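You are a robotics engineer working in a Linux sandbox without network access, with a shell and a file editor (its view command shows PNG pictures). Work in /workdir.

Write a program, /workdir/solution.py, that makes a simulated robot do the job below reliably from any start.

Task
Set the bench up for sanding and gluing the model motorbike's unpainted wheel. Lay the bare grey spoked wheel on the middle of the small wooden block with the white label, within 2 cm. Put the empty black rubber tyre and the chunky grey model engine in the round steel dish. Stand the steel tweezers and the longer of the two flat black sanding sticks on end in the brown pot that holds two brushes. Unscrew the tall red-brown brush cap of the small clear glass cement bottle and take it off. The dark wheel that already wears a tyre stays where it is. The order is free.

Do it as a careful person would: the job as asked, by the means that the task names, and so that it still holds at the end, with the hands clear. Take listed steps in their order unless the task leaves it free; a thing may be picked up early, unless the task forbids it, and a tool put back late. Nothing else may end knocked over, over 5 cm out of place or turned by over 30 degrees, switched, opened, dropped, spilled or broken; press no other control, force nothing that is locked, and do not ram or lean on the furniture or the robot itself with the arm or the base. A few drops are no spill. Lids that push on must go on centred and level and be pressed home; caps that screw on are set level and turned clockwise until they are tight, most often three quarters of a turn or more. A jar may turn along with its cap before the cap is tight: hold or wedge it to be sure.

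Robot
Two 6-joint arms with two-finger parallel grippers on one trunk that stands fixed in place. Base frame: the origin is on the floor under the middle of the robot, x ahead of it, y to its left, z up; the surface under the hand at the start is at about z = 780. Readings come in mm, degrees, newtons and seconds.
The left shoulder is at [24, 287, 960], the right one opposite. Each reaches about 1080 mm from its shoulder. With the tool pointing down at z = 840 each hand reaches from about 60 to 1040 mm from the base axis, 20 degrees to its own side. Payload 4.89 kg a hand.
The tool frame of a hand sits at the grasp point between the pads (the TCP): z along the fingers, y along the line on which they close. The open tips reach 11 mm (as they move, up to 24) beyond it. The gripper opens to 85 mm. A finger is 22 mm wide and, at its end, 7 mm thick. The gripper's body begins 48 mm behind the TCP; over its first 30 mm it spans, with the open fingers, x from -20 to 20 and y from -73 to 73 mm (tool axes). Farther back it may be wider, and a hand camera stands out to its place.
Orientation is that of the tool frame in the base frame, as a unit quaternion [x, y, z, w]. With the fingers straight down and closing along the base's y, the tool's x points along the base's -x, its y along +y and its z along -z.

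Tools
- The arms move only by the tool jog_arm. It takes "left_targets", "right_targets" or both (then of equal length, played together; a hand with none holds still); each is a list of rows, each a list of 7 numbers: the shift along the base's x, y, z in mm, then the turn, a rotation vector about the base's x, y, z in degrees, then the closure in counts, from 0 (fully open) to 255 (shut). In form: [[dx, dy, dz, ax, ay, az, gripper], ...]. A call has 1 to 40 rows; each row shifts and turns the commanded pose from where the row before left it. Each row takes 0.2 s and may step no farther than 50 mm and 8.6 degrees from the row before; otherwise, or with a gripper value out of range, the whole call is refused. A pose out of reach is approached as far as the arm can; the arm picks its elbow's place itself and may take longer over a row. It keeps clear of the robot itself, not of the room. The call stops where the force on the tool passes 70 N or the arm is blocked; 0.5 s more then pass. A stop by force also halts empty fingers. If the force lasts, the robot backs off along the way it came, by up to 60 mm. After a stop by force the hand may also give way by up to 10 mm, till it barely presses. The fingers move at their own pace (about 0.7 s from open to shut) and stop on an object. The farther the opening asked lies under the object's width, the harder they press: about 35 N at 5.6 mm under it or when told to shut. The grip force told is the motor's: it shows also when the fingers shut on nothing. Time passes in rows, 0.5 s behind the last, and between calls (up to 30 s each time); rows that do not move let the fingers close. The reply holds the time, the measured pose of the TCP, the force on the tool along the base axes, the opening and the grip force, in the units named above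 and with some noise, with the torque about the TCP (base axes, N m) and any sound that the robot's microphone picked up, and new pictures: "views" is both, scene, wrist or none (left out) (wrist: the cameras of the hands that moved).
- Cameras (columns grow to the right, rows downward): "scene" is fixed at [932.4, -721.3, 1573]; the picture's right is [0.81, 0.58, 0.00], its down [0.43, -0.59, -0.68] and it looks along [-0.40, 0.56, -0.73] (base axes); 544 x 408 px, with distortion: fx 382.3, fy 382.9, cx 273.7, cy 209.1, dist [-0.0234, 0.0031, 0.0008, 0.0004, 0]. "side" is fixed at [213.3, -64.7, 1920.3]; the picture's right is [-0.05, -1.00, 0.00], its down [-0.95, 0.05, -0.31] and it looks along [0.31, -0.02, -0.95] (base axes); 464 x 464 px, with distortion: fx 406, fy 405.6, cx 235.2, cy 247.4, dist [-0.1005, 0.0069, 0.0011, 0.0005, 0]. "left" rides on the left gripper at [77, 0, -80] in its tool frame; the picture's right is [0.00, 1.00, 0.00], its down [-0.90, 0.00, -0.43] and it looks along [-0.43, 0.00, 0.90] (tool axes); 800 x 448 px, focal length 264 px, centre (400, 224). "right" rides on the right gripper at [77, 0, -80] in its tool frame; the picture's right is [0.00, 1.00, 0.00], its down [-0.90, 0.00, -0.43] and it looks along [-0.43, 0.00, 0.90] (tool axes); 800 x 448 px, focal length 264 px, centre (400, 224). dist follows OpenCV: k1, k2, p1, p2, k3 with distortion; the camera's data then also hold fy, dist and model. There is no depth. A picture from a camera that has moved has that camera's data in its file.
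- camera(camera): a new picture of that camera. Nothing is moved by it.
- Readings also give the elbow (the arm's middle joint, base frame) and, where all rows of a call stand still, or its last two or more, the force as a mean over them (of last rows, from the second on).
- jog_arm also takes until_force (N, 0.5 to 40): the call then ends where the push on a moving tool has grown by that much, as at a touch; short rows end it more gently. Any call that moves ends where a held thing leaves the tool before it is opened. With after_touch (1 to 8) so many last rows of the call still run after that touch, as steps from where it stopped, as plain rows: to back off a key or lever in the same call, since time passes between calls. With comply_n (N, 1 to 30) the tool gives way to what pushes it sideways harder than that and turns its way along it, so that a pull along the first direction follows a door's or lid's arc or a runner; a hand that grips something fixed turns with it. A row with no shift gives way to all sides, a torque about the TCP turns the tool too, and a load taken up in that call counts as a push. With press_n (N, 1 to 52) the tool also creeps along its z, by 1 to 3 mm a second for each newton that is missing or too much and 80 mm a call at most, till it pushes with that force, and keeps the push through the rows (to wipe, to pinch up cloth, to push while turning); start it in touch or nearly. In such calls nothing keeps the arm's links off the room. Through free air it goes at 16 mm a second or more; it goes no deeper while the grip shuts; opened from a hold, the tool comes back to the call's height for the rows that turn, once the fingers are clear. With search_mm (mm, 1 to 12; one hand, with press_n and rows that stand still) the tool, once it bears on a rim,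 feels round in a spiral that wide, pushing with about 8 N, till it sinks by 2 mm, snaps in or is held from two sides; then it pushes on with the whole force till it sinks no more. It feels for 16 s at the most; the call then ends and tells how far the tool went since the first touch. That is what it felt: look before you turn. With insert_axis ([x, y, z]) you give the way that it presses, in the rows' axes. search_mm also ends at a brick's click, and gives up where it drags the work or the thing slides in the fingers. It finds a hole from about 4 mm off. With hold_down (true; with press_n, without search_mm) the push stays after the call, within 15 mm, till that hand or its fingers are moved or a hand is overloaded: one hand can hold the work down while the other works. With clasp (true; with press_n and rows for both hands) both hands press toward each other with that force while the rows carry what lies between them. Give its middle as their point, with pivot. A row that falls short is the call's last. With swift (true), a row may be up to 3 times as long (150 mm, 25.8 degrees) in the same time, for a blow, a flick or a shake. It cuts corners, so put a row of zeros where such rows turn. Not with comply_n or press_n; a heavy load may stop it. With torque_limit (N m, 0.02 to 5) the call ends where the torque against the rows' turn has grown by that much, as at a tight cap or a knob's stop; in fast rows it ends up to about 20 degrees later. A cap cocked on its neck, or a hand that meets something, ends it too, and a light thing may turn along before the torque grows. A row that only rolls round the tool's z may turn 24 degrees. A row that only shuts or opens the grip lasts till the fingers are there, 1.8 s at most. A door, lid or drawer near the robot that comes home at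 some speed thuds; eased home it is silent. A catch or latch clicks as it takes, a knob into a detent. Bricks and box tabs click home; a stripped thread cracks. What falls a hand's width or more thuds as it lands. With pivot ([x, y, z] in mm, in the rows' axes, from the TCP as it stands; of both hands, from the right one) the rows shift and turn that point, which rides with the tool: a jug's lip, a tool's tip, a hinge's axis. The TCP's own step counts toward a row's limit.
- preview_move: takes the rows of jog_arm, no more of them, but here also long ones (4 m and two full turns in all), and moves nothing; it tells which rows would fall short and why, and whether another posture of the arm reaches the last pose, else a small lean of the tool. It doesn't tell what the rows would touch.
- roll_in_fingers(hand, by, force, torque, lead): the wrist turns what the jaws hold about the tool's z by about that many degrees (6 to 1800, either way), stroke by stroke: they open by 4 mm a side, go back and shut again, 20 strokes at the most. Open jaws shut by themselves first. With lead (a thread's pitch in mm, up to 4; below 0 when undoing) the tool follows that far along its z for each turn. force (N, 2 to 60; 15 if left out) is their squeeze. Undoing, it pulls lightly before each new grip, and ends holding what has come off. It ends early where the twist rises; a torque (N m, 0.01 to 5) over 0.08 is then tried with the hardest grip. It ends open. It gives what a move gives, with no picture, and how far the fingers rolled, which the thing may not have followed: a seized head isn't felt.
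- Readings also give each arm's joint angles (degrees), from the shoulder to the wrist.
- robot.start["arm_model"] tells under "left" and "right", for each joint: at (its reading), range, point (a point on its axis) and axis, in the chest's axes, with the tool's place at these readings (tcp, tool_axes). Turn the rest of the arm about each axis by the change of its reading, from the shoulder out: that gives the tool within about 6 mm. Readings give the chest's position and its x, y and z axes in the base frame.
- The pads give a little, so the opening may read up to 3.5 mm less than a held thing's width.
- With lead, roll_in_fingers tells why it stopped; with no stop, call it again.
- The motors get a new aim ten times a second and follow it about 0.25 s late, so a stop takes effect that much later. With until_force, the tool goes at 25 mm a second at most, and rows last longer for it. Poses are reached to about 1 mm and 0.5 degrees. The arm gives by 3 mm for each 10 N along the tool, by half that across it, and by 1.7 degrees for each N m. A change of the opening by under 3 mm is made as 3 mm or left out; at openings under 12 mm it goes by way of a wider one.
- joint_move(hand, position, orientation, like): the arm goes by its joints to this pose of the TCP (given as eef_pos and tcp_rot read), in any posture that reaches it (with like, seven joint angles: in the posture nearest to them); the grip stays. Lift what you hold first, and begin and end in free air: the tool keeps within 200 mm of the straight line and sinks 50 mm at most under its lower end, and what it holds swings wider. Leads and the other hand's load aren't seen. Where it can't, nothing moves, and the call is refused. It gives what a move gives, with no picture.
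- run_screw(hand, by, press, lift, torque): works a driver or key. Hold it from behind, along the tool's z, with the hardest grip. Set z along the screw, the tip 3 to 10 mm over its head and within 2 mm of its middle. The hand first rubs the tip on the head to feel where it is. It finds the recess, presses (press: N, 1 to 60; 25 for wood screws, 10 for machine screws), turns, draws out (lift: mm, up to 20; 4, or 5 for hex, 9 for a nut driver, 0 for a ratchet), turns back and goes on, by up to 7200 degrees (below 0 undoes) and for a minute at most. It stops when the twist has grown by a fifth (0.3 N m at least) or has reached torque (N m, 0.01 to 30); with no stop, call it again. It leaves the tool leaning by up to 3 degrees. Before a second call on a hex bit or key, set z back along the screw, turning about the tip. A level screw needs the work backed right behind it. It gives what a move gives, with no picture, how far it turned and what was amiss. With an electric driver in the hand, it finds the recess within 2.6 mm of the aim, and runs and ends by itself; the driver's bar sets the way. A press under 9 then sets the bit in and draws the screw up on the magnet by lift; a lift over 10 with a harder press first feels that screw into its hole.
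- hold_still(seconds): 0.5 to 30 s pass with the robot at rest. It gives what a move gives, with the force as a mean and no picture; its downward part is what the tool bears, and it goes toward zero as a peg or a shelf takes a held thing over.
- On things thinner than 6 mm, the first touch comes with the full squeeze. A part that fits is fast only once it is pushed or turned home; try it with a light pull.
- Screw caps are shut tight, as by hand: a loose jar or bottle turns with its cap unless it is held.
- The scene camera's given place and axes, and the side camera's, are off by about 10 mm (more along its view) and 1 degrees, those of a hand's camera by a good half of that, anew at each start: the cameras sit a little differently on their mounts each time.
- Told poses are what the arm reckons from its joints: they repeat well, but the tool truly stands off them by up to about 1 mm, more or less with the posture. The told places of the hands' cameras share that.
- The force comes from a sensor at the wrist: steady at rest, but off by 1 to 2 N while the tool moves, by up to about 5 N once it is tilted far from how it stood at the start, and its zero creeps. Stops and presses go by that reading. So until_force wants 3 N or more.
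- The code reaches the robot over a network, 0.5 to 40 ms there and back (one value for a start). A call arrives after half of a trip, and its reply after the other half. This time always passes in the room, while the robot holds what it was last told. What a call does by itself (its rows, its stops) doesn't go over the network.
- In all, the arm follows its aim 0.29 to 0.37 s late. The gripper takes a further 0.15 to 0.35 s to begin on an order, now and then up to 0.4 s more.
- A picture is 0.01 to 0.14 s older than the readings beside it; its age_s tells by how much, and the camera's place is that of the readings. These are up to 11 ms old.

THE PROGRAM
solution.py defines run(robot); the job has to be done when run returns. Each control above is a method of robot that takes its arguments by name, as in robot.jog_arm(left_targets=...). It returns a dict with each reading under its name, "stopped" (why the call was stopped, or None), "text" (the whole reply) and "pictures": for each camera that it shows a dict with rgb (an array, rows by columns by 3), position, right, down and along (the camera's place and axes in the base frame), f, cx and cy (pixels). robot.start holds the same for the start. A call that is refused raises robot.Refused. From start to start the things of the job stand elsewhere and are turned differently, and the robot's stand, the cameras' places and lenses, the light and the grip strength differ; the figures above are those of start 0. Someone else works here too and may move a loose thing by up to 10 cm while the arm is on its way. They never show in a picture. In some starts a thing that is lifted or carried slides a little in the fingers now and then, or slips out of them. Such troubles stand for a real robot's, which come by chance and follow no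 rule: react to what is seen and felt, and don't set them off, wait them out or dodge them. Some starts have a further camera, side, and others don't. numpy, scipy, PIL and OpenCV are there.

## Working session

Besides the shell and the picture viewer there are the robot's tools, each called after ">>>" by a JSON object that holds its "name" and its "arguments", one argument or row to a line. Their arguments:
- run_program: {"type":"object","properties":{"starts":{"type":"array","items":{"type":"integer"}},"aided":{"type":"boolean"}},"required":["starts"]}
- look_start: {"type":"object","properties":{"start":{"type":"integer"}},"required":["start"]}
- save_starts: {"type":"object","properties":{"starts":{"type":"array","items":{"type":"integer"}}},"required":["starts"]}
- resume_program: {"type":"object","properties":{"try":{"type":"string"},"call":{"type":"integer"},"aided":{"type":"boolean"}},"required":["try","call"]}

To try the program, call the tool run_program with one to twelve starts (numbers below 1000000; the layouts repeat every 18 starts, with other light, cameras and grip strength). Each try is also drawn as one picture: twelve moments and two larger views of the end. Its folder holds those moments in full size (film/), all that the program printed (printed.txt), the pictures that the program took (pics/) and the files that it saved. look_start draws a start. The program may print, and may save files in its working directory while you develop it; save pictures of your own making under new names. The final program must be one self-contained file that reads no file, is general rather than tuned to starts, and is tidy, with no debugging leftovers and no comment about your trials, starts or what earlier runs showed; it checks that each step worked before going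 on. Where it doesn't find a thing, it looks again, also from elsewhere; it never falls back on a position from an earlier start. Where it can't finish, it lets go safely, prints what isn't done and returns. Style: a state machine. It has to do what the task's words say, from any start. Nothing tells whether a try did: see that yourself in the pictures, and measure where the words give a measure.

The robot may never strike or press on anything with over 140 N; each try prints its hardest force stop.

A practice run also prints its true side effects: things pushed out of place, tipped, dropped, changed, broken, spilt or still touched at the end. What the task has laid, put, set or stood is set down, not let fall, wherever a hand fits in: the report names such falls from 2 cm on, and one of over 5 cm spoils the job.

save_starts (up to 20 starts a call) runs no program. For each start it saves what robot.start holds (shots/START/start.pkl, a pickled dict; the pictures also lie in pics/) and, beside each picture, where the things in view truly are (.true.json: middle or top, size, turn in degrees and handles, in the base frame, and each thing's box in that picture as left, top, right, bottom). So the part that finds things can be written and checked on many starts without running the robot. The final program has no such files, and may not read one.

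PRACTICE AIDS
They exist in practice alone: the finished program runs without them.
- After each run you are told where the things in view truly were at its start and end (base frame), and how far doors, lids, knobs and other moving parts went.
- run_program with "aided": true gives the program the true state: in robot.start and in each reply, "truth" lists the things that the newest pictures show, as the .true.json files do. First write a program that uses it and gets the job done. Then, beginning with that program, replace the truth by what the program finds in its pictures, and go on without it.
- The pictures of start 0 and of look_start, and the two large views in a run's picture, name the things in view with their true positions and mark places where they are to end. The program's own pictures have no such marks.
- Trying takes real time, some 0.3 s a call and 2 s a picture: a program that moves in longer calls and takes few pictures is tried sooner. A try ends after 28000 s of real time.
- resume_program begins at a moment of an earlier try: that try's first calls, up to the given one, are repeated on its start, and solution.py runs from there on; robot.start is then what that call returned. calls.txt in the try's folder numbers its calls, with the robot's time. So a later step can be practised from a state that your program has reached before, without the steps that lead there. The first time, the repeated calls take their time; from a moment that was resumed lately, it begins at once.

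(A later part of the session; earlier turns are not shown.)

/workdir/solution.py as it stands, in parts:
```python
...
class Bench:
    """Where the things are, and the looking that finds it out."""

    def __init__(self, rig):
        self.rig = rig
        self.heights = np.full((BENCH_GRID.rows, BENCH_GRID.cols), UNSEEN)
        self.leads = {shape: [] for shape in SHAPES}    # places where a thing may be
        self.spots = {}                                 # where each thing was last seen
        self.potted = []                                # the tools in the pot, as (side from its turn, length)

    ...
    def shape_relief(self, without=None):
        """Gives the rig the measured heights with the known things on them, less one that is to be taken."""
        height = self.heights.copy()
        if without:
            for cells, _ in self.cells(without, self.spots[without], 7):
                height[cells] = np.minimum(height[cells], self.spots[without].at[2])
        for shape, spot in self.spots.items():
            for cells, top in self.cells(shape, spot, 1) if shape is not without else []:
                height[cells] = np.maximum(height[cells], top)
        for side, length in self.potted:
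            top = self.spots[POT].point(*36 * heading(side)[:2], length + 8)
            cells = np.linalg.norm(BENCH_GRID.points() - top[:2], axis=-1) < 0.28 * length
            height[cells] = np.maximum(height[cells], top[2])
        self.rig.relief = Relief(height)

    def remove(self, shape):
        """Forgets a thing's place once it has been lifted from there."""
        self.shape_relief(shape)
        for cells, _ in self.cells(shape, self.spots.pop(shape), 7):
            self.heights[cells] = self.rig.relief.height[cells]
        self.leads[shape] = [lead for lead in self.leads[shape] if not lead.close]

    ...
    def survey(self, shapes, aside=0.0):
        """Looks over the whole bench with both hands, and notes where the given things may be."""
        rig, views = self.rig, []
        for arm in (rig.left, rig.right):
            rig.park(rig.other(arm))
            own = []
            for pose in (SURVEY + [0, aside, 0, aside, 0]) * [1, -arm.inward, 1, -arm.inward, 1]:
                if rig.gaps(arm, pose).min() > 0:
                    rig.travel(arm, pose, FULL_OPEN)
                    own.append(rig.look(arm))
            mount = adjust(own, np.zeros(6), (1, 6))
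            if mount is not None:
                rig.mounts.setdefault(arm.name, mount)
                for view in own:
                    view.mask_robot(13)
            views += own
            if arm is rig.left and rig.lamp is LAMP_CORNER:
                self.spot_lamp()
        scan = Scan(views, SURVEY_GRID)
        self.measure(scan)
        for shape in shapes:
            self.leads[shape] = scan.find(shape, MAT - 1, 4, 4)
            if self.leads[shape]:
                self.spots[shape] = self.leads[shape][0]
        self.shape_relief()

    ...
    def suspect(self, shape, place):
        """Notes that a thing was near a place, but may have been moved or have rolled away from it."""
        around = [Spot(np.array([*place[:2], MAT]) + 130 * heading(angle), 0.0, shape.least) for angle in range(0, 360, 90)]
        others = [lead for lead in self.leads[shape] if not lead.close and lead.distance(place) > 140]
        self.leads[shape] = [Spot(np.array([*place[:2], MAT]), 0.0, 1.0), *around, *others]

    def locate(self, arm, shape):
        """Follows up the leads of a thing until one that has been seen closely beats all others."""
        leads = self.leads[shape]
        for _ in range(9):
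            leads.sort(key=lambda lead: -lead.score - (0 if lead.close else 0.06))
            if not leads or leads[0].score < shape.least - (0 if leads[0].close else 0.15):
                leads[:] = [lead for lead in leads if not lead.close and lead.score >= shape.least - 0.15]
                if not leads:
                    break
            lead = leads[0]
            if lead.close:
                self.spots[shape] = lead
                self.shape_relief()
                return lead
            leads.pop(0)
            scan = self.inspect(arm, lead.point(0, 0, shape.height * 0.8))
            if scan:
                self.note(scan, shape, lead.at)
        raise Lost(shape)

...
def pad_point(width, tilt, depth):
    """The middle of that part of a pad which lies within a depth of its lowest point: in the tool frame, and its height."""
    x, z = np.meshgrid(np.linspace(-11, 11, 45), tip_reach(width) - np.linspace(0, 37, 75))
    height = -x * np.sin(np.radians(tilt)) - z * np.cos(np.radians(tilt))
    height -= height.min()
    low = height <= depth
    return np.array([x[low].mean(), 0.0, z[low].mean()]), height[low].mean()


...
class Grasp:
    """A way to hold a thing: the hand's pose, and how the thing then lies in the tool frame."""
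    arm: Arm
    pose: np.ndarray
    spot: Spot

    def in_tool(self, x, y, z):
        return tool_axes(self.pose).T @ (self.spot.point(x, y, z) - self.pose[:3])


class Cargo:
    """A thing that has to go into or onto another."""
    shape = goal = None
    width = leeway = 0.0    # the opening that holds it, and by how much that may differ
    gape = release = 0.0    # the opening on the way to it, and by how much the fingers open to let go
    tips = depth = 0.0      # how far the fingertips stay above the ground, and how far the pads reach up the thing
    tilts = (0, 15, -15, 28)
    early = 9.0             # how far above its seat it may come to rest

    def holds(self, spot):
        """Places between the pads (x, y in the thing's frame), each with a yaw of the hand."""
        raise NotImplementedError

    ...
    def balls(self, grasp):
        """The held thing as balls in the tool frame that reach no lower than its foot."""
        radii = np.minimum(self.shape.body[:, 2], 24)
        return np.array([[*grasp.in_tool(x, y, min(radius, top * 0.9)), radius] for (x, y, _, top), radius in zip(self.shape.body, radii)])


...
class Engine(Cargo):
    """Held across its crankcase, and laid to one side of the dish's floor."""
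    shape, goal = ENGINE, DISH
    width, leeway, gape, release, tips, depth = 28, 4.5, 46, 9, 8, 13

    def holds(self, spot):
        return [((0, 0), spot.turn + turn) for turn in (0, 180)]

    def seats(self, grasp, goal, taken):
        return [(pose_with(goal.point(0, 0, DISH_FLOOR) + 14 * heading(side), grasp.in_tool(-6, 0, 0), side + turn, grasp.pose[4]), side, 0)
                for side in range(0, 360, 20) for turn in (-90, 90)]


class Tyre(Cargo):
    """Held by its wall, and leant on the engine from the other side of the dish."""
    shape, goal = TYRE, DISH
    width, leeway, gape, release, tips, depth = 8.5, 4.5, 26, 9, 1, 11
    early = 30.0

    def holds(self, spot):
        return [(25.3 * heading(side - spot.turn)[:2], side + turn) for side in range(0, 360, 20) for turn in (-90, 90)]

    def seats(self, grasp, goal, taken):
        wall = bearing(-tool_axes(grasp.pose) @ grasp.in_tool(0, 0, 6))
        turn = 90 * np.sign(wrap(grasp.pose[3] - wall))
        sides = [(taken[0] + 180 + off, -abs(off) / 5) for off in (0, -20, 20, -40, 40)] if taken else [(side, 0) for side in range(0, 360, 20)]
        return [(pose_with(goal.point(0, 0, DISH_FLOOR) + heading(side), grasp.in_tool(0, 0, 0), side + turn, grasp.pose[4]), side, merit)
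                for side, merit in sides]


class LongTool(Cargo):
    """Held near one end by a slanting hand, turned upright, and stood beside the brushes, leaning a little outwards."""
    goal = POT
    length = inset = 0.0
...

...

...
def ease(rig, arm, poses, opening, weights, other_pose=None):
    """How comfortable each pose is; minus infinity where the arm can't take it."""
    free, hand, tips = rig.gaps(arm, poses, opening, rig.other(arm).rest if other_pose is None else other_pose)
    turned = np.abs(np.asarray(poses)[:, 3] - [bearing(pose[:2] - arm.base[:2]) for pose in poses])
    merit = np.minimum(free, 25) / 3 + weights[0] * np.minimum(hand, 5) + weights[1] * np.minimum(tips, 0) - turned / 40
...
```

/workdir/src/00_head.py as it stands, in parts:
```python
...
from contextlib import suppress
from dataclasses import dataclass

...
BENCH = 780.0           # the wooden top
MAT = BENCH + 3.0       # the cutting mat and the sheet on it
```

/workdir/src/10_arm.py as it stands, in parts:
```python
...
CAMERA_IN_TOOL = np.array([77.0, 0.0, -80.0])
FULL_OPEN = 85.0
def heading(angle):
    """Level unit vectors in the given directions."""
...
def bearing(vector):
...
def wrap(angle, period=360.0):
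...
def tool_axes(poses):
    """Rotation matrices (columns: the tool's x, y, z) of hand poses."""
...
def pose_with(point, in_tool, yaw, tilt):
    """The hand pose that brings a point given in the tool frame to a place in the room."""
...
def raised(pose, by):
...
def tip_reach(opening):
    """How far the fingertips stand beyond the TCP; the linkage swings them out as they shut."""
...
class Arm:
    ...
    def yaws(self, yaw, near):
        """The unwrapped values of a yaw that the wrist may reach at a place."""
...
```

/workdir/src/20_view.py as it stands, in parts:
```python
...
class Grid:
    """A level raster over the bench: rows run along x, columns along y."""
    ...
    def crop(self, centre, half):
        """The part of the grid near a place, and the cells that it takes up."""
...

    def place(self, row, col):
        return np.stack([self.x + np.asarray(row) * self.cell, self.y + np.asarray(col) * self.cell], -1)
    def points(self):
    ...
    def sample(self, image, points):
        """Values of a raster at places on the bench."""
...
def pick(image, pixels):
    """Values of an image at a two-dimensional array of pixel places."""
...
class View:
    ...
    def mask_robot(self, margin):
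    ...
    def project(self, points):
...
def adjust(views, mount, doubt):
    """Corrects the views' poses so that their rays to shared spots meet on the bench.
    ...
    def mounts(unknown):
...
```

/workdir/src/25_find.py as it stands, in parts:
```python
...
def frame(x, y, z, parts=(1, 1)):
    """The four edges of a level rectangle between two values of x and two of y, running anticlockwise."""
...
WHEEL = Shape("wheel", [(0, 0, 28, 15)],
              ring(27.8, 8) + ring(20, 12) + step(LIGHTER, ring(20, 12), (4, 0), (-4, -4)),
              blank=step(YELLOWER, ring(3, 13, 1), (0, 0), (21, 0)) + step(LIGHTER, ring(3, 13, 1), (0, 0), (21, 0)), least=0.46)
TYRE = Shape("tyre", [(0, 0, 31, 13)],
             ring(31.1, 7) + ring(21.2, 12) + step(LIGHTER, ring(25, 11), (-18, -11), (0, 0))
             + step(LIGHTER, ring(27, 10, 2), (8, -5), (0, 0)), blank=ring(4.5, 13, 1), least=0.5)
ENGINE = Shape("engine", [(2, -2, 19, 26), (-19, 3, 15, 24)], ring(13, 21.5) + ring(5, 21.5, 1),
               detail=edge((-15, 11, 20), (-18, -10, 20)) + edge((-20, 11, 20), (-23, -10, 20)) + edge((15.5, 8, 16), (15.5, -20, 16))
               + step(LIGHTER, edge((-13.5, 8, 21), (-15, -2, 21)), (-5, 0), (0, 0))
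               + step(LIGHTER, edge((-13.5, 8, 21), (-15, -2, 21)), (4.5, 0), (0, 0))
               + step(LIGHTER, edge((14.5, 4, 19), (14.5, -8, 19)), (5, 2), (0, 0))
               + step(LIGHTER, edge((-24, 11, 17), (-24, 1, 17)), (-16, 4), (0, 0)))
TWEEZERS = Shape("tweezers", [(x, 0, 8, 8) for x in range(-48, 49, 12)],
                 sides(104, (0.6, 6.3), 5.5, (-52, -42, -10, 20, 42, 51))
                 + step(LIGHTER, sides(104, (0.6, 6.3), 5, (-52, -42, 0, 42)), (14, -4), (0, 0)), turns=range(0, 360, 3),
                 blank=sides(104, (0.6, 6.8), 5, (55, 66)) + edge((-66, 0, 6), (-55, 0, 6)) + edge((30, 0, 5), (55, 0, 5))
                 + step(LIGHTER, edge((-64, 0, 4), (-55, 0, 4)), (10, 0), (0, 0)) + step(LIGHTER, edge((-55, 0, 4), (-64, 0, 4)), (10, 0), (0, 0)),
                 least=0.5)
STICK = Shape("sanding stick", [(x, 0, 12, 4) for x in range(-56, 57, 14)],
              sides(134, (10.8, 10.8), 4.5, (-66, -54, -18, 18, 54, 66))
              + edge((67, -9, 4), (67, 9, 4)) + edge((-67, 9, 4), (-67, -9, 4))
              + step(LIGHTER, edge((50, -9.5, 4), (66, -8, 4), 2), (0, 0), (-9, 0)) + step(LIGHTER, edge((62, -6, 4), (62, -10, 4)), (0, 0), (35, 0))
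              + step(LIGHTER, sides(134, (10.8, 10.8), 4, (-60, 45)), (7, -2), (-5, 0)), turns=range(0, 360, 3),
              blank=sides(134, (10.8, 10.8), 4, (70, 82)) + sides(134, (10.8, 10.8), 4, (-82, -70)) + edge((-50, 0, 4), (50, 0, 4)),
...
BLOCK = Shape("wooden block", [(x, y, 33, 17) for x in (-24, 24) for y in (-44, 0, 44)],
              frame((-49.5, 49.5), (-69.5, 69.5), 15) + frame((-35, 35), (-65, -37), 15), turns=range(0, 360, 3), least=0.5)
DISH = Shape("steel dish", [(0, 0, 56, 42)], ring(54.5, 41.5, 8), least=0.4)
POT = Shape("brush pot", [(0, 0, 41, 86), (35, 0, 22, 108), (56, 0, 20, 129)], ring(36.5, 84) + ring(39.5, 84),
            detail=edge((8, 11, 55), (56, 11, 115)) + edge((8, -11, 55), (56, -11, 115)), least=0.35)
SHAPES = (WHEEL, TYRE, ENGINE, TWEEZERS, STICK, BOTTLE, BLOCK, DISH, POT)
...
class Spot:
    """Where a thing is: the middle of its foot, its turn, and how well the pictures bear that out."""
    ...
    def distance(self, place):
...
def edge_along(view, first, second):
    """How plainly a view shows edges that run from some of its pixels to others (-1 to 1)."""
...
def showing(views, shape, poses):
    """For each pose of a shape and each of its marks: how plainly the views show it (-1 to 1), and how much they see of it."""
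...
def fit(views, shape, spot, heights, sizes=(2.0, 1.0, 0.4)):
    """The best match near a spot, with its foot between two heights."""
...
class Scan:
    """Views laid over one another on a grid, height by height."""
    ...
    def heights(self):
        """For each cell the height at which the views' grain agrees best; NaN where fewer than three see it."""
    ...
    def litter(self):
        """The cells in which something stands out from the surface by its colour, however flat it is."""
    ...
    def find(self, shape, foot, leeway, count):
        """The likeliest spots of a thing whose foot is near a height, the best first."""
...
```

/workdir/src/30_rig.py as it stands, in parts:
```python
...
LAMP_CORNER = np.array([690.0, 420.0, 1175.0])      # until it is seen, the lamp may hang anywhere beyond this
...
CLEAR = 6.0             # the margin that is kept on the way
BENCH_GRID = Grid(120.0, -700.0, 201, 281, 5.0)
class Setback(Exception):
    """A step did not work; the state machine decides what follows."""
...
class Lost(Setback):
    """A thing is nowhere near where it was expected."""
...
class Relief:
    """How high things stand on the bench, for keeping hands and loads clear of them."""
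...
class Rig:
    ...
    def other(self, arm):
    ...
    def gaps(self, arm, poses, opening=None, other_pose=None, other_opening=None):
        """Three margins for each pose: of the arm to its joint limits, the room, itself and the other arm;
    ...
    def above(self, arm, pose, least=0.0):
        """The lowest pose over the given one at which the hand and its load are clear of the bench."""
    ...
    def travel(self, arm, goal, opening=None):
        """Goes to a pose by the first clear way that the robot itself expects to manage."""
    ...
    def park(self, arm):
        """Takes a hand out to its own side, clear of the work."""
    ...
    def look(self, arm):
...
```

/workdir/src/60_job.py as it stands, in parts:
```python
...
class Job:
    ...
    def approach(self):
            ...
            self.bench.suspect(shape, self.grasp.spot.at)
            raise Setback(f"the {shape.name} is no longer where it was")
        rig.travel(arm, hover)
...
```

```bash
cd /workdir && mkdir -p old && cp -r src old/src_a && cat > src/40_bench.py <<'E'


# ---------------------------------------------------------------------------- knowing the bench

# Poses of the left hand from which the bench is surveyed; the right hand mirrors them.
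SURVEY = np.array([(470, 350, 1020, 20, -20), (340, 170, 1020, -20, -15), (480, 60, 1020, -40, 0), (560, 180, 1000, 50, 0),
                   (640, 120, 1000, -60, -20), (730, 110, 990, 35, -5), (770, 20, 980, -15, 10)], float)
LAMP_SURVEY = np.array([(600, 220, 1100, 30, 85), (500, 400, 1110, 20, 85), (520, 560, 1120, 0, 85)], float)
SURVEY_GRID = Grid(200.0, -600.0, 450, 600, 2.0)
UNSEEN = BENCH + 60     # how high things are taken to stand where no picture tells
BLOCK_TOP, DISH_FLOOR, POT_FLOOR = 16.0, 14.0, 9.0                      # heights over their feet
LEDGES = {BLOCK: (BLOCK_TOP,), DISH: (DISH_FLOOR, 41.0), POT: (85.0,)}  # on which a stray thing may come to lie


def find_lamp(views):
    """The middle of the lamp's head, just behind the brightest patch that all views agree on; or None."""
    places = np.moveaxis(np.mgrid[600:1000:6, 340:800:6, 1100:1240:6], 0, -1).astype(float)
    glow = []
    for view in views:
        light = view.rgb.mean(2)
        stand_out = (cv2.GaussianBlur(light, (0, 0), 10) - cv2.GaussianBlur(light, (0, 0), 35)) * view.free
        glow.append(pick(stand_out, view.project(places).reshape(len(places), -1, 2)).reshape(places.shape[:-1]))
    glow = np.min(glow, 0)
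    return places[glow > 0.85 * glow.max()].mean(0) + [-12, 15, 15] if glow.max() > 25 else None


class Bench:
    """Where the things are, and the looking that finds it out."""

    def __init__(self, rig):
        self.rig = rig
        self.heights = np.full((BENCH_GRID.rows, BENCH_GRID.cols), UNSEEN)
        self.leads = {shape: [] for shape in SHAPES}    # places where a thing may be
        self.spots = {}                                 # where each thing was last seen
        self.doubted = {}                               # where a glance last failed to confirm a thing
        self.handled = set()                            # things that have been lifted, and so may lie on others
        self.placed = {}                                # for each cargo that has been set down, the side of its goal
        self.scan = None                                # the latest close look

    @staticmethod
    def under(place, radius):
        return np.linalg.norm(BENCH_GRID.points() - place[:2], axis=-1) < radius

    def footprint(self, shape):
        """The cells under a thing and just around it."""
        return np.any([self.under(self.spots[shape].point(x, y, 0), radius + 7) for x, y, radius, _ in shape.body], 0)

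    def shape_relief(self, without=None):
        """Gives the rig the measured heights with the known things on them, less one that is to be taken."""
        height = self.heights.copy()
        if without:
            cells = self.footprint(without)
            height[cells] = np.minimum(height[cells], self.spots[without].at[2])
        cylinders = [(spot.point(x, y, top), radius + 1) for shape, spot in self.spots.items() if shape is not without
                     for x, y, radius, top in shape.body]
        for cargo, side in self.placed.items():
            out, radius, top = cargo.heap
            cylinders.append((self.spots[cargo.goal].at + out * heading(side) + [0, 0, top], radius))
        for top, radius in cylinders:
            cells = self.under(top, radius)
            height[cells] = np.maximum(height[cells], top[2])
        self.rig.relief = Relief(height)

    def remove(self, shape):
        """Forgets a thing's place once it has been lifted from there."""
        cells = self.footprint(shape)
        self.heights[cells] = np.minimum(self.heights[cells], self.spots.pop(shape).at[2])
        self.leads[shape] = []
        self.handled.add(shape)
        self.shape_relief()

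    def measure(self, scan):
        measured = scan.heights()
        top = ndimage.maximum_filter(np.maximum(np.nan_to_num(measured), scan.litter() * (MAT + 5)), 2)
        seen = np.pad(ndimage.binary_erosion(~np.isnan(measured), iterations=3)[1:-1, 1:-1], 1)
        known = scan.grid.sample(seen.astype(float), BENCH_GRID.points()) > 0.99
        self.heights[known] = scan.grid.sample(top, BENCH_GRID.points())[known]

    def sightings(self, scan, shape):
        """The likeliest spots of a thing in a scan, the best first."""
        found = scan.find(shape, MAT - 1, 4, 4)
        if shape in self.handled:
            found += scan.find(shape, MAT + 8, 5, 2)
            for goal, ledges in LEDGES.items():
                if goal in self.spots and scan.grid.crop(self.spots[goal].at, 20)[0].rows * scan.grid.crop(self.spots[goal].at, 20)[0].cols:
                    foot = self.spots[goal].at
                    near = Scan(scan.views, Grid.around(foot, 143.5, 1.5))
                    found += [spot for ledge in ledges for spot in near.find(shape, foot[2] + ledge, 4, 2) if spot.distance(foot) < 70]
        return sorted(found, key=lambda spot: -spot.score)

    def views_from(self, arm, poses):
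        """Pictures from those of some poses that a hand can get to."""
        views = []
        self.rig.park(self.rig.other(arm))
        for pose in poses:
            with suppress(NoWay):
                self.rig.travel(arm, pose, None if len(arm.load) else FULL_OPEN)
                views.append(self.rig.look(arm))
        return views

    def survey_with(self, arm, aside):
        """Views of one side of the bench. They also tell how the camera sits, and more are taken till they agree."""
        views = []
        for shift in aside + np.array([0, -30, 30]):
            views += self.views_from(arm, (SURVEY + [0, shift, 0, shift / 2, 0]) * [1, -arm.inward, 1, -arm.inward, 1])
            mount = adjust(views, np.zeros(6), (1, 6))
            if mount is not None:
                self.rig.mounts.setdefault(arm.name, mount)
                for view in views:
                    view.mask_robot(13)
                break
        return views

    def survey(self, shapes, aside=0.0):
        """Looks over the whole bench with both hands, and notes where the given things may be."""
        rig = self.rig
        views = self.survey_with(rig.left, aside)
        if rig.lamp is LAMP_CORNER:
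            upward = self.views_from(rig.left, LAMP_SURVEY)
            lamp = find_lamp(upward) if len(upward) > 1 else None
            rig.lamp = LAMP_CORNER if lamp is None else lamp
        scan = Scan(views + self.survey_with(rig.right, aside), SURVEY_GRID)
        self.measure(scan)
        for shape in shapes:
            self.leads[shape] = self.sightings(scan, shape)
            if shape not in self.handled:
                self.spots[shape] = self.leads[shape][0]
        self.shape_relief()

    def viewpoints(self, point):
        """A hand, and four poses around a point from which it sees the point well; the best choices first."""
        rig = self.rig
        first, second = sorted((rig.left, rig.right), key=lambda arm: np.linalg.norm(arm.pose[:2] - point[:2]) - 2000 * len(arm.load))
        bother = {first: 0, second: 200 if len(first.load) else 22}
        options = itertools.product(bother, (190, 230, 280), (0, -15, 15, -30), range(-150, 151, 30))
        for arm, height, tilt, turn in sorted(options, key=lambda o: bother[o[0]] + o[1] / 2 + abs(o[2]) + abs(o[3]) / 5):
            yaw, back = bearing(point[:2] - arm.base[:2]) + turn, height * np.tan(np.radians(tilt + 13))
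            eyes = [point + [0, 0, height] - heading(yaw) * (back + a) + heading(yaw + 90) * b for a, b in ((50, 0), (0, 70), (-50, 0), (0, -70))]
            poses = np.array([pose_with(eye, CAMERA_IN_TOOL, yaw, tilt) for eye in eyes])
            if rig.gaps(arm, poses, None if len(arm.load) else FULL_OPEN, rig.other(arm).rest).min() > CLEAR + 2:
                yield arm, poses

    def inspect(self, point):
        """Looks closely at a point from all sides, and tells whether that could be done."""
        for arm, poses in itertools.islice(self.viewpoints(point), 3):
            views = self.views_from(arm, poses)
            if len(views) > 2:
                self.scan = Scan(views, Grid.around(point, 161.5, 1.5))
                self.measure(self.scan)
                self.shape_relief()
                return True
        return False

    def suspect(self, shape, place):
        """Notes that a thing was near a place, but may have been moved or have rolled away from it."""
        place = np.array([*place[:2], MAT])
        around = [Spot(place + 130 * heading(angle), 0.0, shape.least) for angle in range(0, 360, 90)]
        others = [Spot(lead.at, lead.turn, min(lead.score, shape.least - 0.01)) for lead in self.leads[shape] if lead.distance(place) > 140]
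        self.leads[shape] = [Spot(place, 0.0, 1.0), *around, *others]

    def locate(self, shape):
        """Follows up the leads of a thing until one that has been seen closely beats all others."""
        for _ in range(10):
            leads = [lead for lead in self.leads[shape] if lead.score >= shape.least - (0 if lead.close else 0.15)]
            if not leads:
                break
            lead, *self.leads[shape] = sorted(leads, key=lambda lead: -lead.score - (0 if lead.close else 0.06))
            if lead.close:
                self.leads[shape].append(lead)
                self.spots[shape] = lead
                self.shape_relief()
                return lead
            if self.inspect(lead.point(0, 0, shape.height * 0.8)):
                self.note(shape, lead.at)
        raise Lost(shape)

    def note(self, shape, centre):
        """Takes what the latest close look shows of a thing in place of the leads near its centre."""
        found = self.sightings(self.scan, shape)
        for spot in found:
            spot.close = spot.distance(centre) < 60
        kept = [lead for lead in self.leads[shape] if lead.distance(centre) > 90 or lead.close]
        self.leads[shape] = kept + [spot for spot in found if spot.score > shape.least - 0.1]

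    def confirm(self, arm, shape, hover):
        """Takes a hand to where it sees a thing from near a hover pose, and insists that the thing has stayed put."""
        rig, spot = self.rig, self.spots[shape]
        point, yaw, tilt = spot.point(0, 0, shape.height), hover[3], np.clip(hover[4], -35, 20)
        eye = point + 115 * ([0, 0, 1] - heading(yaw) * np.tan(np.radians(min(tilt + 22, 25))))
        sights = [rig.above(arm, pose) for pose in (pose_with(eye, CAMERA_IN_TOOL, yaw, tilt), raised(hover, 30), hover)]
        rig.travel(arm, sights[np.argmax(rig.gaps(arm, sights)[0] > 2)])
        view = rig.look(arm)
        seen = fit([view], shape, Spot(spot.at, spot.turn), (spot.at[2], spot.at[2]), (0.5, 0.4))
        plain, visible = (values[0, :shape.wanted] for values in showing([view], shape, seen.pose))
        stayed = seen.distance(spot.at) < 5 and plain.sum() / (np.sum(visible / (visible + 0.1)) + 0.5) > shape.least - 0.05
        found_again = shape in self.doubted and self.doubted[shape].distance(spot.at) < 4
        if not stayed and not found_again:
            self.doubted[shape] = spot
            self.suspect(shape, spot.at)
            raise Setback(f"the {shape.name} is no longer where it was")

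    def has_arrived(self, cargo):
        """Tells from the latest close look, which was of its goal, whether a thing is in its place."""
        found = self.sightings(self.scan, cargo.shape)
        if cargo.in_place(found, self.spots[cargo.goal]):
            return True
        self.suspect(cargo.shape, (found[0] if found[0].score > cargo.shape.least else self.spots[cargo.goal]).at)
        self.placed.pop(cargo, None)
        return False

    def revisit(self, shape):
        """Looks closely at a thing once more."""
        self.suspect(shape, self.spots[shape].at)
        return self.locate(shape)
E
python3 - <<'E'
import re
p='/workdir/src/40_bench.py'; s=open(p).read()
s=s.replace("if goal in self.spots and scan.grid.crop(self.spots[goal].at, 20)[0].rows * scan.grid.crop(self.spots[goal].at, 20)[0].cols:","if goal in self.spots and scan.grid.holds(self.spots[goal].at):")
open(p,'w').write(s)
p='/workdir/src/20_view.py'; s=open(p).read()
s=s.replace('''    def place(self, row, col):''','''    def holds(self, place):
        return 0 <= place[0] - self.x < self.rows * self.cell and 0 <= place[1] - self.y < self.cols * self.cell

    def place(self, row, col):''')
open(p,'w').write(s)
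E
cat > src/50_cargo.py <<'E'


# ---------------------------------------------------------------------------- ways to take and to set down

def pad_point(width, tilt, depth):
    """The middle of that part of a pad which lies within a depth of its lowest point: in the tool frame, and its height."""
    x, z = np.meshgrid(np.linspace(-11, 11, 45), tip_reach(width) - np.linspace(0, 37, 75))
    height = -x * np.sin(np.radians(tilt)) - z * np.cos(np.radians(tilt))
    height -= height.min()
    low = height <= depth
    return np.array([x[low].mean(), 0.0, z[low].mean()]), height[low].mean()


@dataclass
class Grasp:
    """A way to hold a thing: the hand's pose, and how the thing then lies in the tool frame."""
    arm: Arm
    pose: np.ndarray
    spot: Spot
    contact: np.ndarray     # where the pads bear on it, in the tool frame
    droop: float = 0.0      # how far it has swung about that point since

    def in_tool(self, x, y, z):
        point = tool_axes(self.pose).T @ (self.spot.point(x, y, z) - self.pose[:3])
        return self.contact + Rotation.from_rotvec([0, -self.droop, 0], degrees=True).apply(point - self.contact)


@dataclass
class Seat:
    """A way to set a thing down: the hand's pose, where that puts the thing from the middle of its goal, and a merit."""
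    pose: np.ndarray
    offset: np.ndarray
    merit: float = 0.0


class Cargo:
    """A thing that has to go into or onto another."""
    shape = goal = None
    width = leeway = gape = 0.0     # the opening that holds it, by how much that may differ, and the opening on the way
    tips = depth = 0.0              # how far the fingertips stay above the ground, and how far the pads reach up the thing
    tilts = (0, 15, -15, 28)
    early = 9.0                     # how far above its seat it may come to rest
    release = ((9, 45),)            # stage by stage: how far the fingers open to let go, and how far they then draw back
    heap = ()                       # the room it takes at its goal: distance from the middle, radius, height

    def holds(self, spot):
        """Places between the pads (x, y in the thing's frame), each with a yaw of the hand."""
        raise NotImplementedError

    def seats(self, grasp, goal, taken):
        """The ways to set the thing down, given the sides of the goal (as bearings) that are taken."""
        raise NotImplementedError

    def grasps(self, arm, spot):
        for tilt in self.tilts:
            contact, height = pad_point(self.width, tilt, self.depth)
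            for (x, y), yaw in self.holds(spot):
                point = spot.point(x, y, self.tips + height)
                for unwrapped in arm.yaws(yaw, point):
                    yield Grasp(arm, pose_with(point, contact, unwrapped, tilt), spot, contact)

    def balls(self, grasp):
        """The held thing as balls in the tool frame that reach no lower than its foot."""
        radii = np.minimum(self.shape.body[:, 2], 24)
        return np.array([[*grasp.in_tool(x, y, min(radius, top * 0.9)), radius] for (x, y, _, top), radius in zip(self.shape.body, radii)])

    def droop(self, rig, grasp):
        """How far the held thing has swung in the fingers; that matters to a long one only."""
        return grasp.droop

    def in_place(self, sightings, goal):
        """Whether the thing, let go at its goal, is in it: it is not seen lying beside it or across its rim."""
        return not any(spot.score > self.shape.least + 0.05 and (spot.distance(goal.at) > 40 or spot.at[2] > goal.at[2] + self.goal.height - 8)
                       for spot in sightings)


class Wheel(Cargo):
    shape, goal, heap = WHEEL, BLOCK, (0, 30, 32)
    width, leeway, gape, tips, depth = 56, 3.5, 69, 2, 11

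    def holds(self, spot):
        return [((0, 0), yaw) for yaw in range(0, 360, 15)]

    def seats(self, grasp, goal, taken):
        return [Seat(pose_with(goal.point(0, 0, BLOCK_TOP), grasp.in_tool(0, 0, 0), yaw, grasp.pose[4]), np.zeros(3)) for yaw in range(0, 360, 20)]

    def in_place(self, sightings, goal):
        return sightings[0].score > self.shape.least - 0.1 and sightings[0].distance(goal.at) < 12


class Engine(Cargo):
    """Held across its crankcase, and laid to one side of the dish's floor."""
    shape, goal, heap = ENGINE, DISH, (14, 30, 42)
    width, leeway, gape, tips, depth = 28, 4.5, 46, 8, 13

    def holds(self, spot):
        return [((0, 0), spot.turn + turn) for turn in (0, 180)]

    def seats(self, grasp, goal, taken):
        return [Seat(pose_with(goal.point(0, 0, DISH_FLOOR) + 14 * heading(side), grasp.in_tool(-6, 0, 0), side + turn, grasp.pose[4]), 14 * heading(side))
                for side in range(0, 360, 20) for turn in (-90, 90)]


class Tyre(Cargo):
    """Held by its wall, and leant on the engine from the other side of the dish."""
    shape, goal, heap = TYRE, DISH, (0, 36, 62)
    width, leeway, gape, tips, depth = 8.5, 4.5, 26, 1, 11
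    early, release = 30.0, ((9, 9), (10, 40))

    def holds(self, spot):
        return [(26 * heading(side - spot.turn)[:2], side + turn) for side in range(0, 360, 20) for turn in (-90, 90)]

    def seats(self, grasp, goal, taken):
        wall = bearing(-tool_axes(grasp.pose) @ grasp.in_tool(0, 0, 6))
        turn = 90 * np.sign(wrap(grasp.pose[3] - wall))
        sides = [(taken[0] + 180 + off, -abs(off) / 5) for off in (0, -20, 20, -40, 40)] if taken else [(side, 0) for side in range(0, 360, 20)]
        return [Seat(pose_with(goal.point(0, 0, DISH_FLOOR) + heading(side) / 2, grasp.in_tool(0, 0, 0), side + turn, grasp.pose[4]), heading(side) / 2, merit)
                for side, merit in sides]


class LongTool(Cargo):
    """Held near one end by a slanting hand, turned upright, and stood beside the brushes, leaning a little outwards."""
    goal = POT
    length = inset = 0.0
    ends = skews = ()       # the ends by which it may be held (the sign of x), and how far it may be turned off the pot's wall
    tips, early, release = 0.7, 18.0, ((10, 45),)
    places = ((0, 22, 0), (0, 17, -2), (0, 27, -2), (-8, 21, -3), (8, 21, -3))      # along the brushes, beside them, merit
    lean = 6.0

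    def holds(self, spot):
        return [((end * (self.length / 2 - self.inset), 0), spot.turn + turn) for end in self.ends for turn in (0, 180)]

    def foot(self, grasp):
        """The free end, in the tool frame."""
        return max((grasp.in_tool(end * self.length / 2, 0, 2) for end in (-1, 1)), key=np.linalg.norm)

    def grasps(self, arm, spot):
        return (grasp for grasp in super().grasps(arm, spot) if self.foot(grasp)[2] > grasp.contact[2])

    def seats(self, grasp, goal, taken):
        foot = self.foot(grasp)
        upright = np.degrees(np.arctan2(*(foot - grasp.contact)[::2]))
        seats = []
        for sign, (x, y, merit), skew, turn in itertools.product((-1, 1), self.places, self.skews, (0, 180)):
            side, place = goal.turn + 90 * sign, goal.point(x, sign * y, POT_FLOOR)
            crowded = any(abs(wrap(side - other)) < 60 for other in taken)
            pose = pose_with(place, foot, side + skew + turn, upright + (self.lean if turn else -self.lean))
            seats.append(Seat(pose, place - goal.at, merit - abs(skew) / 8 - 12 * crowded))
        return seats


class Tweezers(LongTool):
    shape, ends, skews, heap = TWEEZERS, (-1,), (0, -25, 25, -50, 50), (36, 30, 113)
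    length, inset, width, leeway, gape, depth = 105, 14, 3.5, 2.4, 17, 6
    tilts = (-30, -20, -40, 30)


class Stick(LongTool):
    shape, ends, skews, heap = STICK, (-1, 1), (0, -20, 20), (36, 38, 143)
    length, inset, width, leeway, gape, depth = 135, 20, 21.5, 3, 33, 3.5
    tilts = (-30, -20, -40)

    def droop(self, rig, grasp):
        """Follows the stick's edges in the hand's picture: the farther it has swung, the sooner they end."""
        view, pose = rig.look(grasp.arm), grasp.arm.measured(rig.reply)

        def pixels(points):
            return view.project(pose[:3] + points @ tool_axes(pose).T)

        shares = np.arange(0.3, 1.25, 0.005)
        axis = grasp.contact + (self.foot(grasp) - grasp.contact) * shares[:, None]
        shifts = np.array([near + (far - near) * shares for near in np.arange(-3, 3.1, 0.5) for far in near + np.arange(-5, 5.1, 0.5)])
        support = 0
        for side in (-self.width / 2, self.width / 2):
            lines = pixels(axis + (side + shifts)[..., None] * [0, 1, 0])
            support = support + np.cumsum(edge_along(view, lines[:, :-1], lines[:, 1:]) - 0.35, 1).max(0)
        angles = np.arange(0, 25, 0.5)
        feet = pixels(np.array([self.foot(replace(grasp, droop=angle)) for angle in angles]))
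        scores = np.interp(-feet[:, 1], -pixels(axis)[1:, 1], support) - 0.1 * np.abs(angles - grasp.droop)
        return angles[np.argmax(scores)] if scores.max() > 40 else grasp.droop


def ease(rig, arm, poses, opening, weights):
    """How comfortable each pose is; minus infinity where the arm can't take it.

    The weights tell how much it matters that the hand, and the fingertips, are clear of things on the bench."""
    free, hand, tips = rig.gaps(arm, poses, opening, rig.other(arm).rest)
    turned = np.abs(np.asarray(poses)[:, 3] - [bearing(pose[:2] - arm.base[:2]) for pose in poses])
    merit = np.minimum(free, 25) / 3 + weights[0] * np.minimum(hand, 5) + weights[1] * np.minimum(tips, 0) - turned / 40
    return np.where((free > 3) & (hand > -8), merit, -np.inf)


def choose_seat(rig, cargo, grasp, goal, taken, refused=()):
    """The best way to set a held thing down, unlike those that were refused before; or None."""
    arm = grasp.arm
    seats = [replace(seat, pose=np.r_[seat.pose[:3], yaw, seat.pose[4]]) for seat in cargo.seats(grasp, goal, taken)
             for yaw in arm.yaws(seat.pose[3], seat.pose)]
    if not seats:
        return None
    poses, offsets = np.array([seat.pose for seat in seats]), np.array([seat.offset for seat in seats])
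    merits = np.minimum(ease(rig, arm, poses, cargo.width, (1, 0)), ease(rig, arm, raised(poses, cargo.goal.height + 25), cargo.width, (0, 0)) + 3)
    merits += [seat.merit - abs(seat.pose[3] - grasp.pose[3]) / 60 for seat in seats]
    for seat in refused:
        merits -= 2 * (np.abs(poses[:, 3] - seat.pose[3]) < 12) + 1.5 * (np.linalg.norm(offsets - seat.offset, axis=1) < 4)
    load, arm.load = arm.load, cargo.balls(grasp)
    hovers = ((k, rig.above(arm, poses[k], 20)) for k in np.argsort(-merits)[:30] if np.isfinite(merits[k]))
    best = next((k for k, hover in hovers if np.isfinite(ease(rig, arm, [hover], cargo.width, (0, 0))[0])), None)
    arm.load = load
    return None if best is None else replace(seats[best], merit=merits[best])


def choose_grasp(rig, cargo, spot, goal, taken, failed):
    """The best grasp from which the thing can be set down as well, unlike those that have failed; or None."""
    best, best_merit = None, -np.inf
    for arm in (rig.left, rig.right):
        grasps = list(cargo.grasps(arm, spot))
        poses = np.array([grasp.pose for grasp in grasps])
        merits = np.minimum(ease(rig, arm, poses, cargo.gape, (1, 1.5)), ease(rig, arm, raised(poses, 50), cargo.gape, (0, 0)) + 5)
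        merits -= np.abs(poses[:, 4] - cargo.tilts[0]) / 3
        for grasp in failed:
            alike = (np.abs(wrap(poses[:, 3] - grasp.pose[3], 180)) < 25) & (np.linalg.norm(poses[:, :2] - grasp.pose[:2], axis=1) < 15)
            merits -= alike * (6 + 4 * (grasp.arm is arm) + 4 * (np.abs(poses[:, 3:] - grasp.pose[3:]).max(1) < 5))
        for k in np.argsort(-merits):
            if merits[k] + 10 < best_merit or not np.isfinite(merits[k]):
                break
            seat = choose_seat(rig, cargo, grasps[k], goal, taken)
            if seat and merits[k] + seat.merit > best_merit:
                best, best_merit = grasps[k], merits[k] + seat.merit
    return best
E
sed -i 's/^from dataclasses import dataclass/from dataclasses import dataclass, replace/' src/00_head.py
```

```text
(no output)
```

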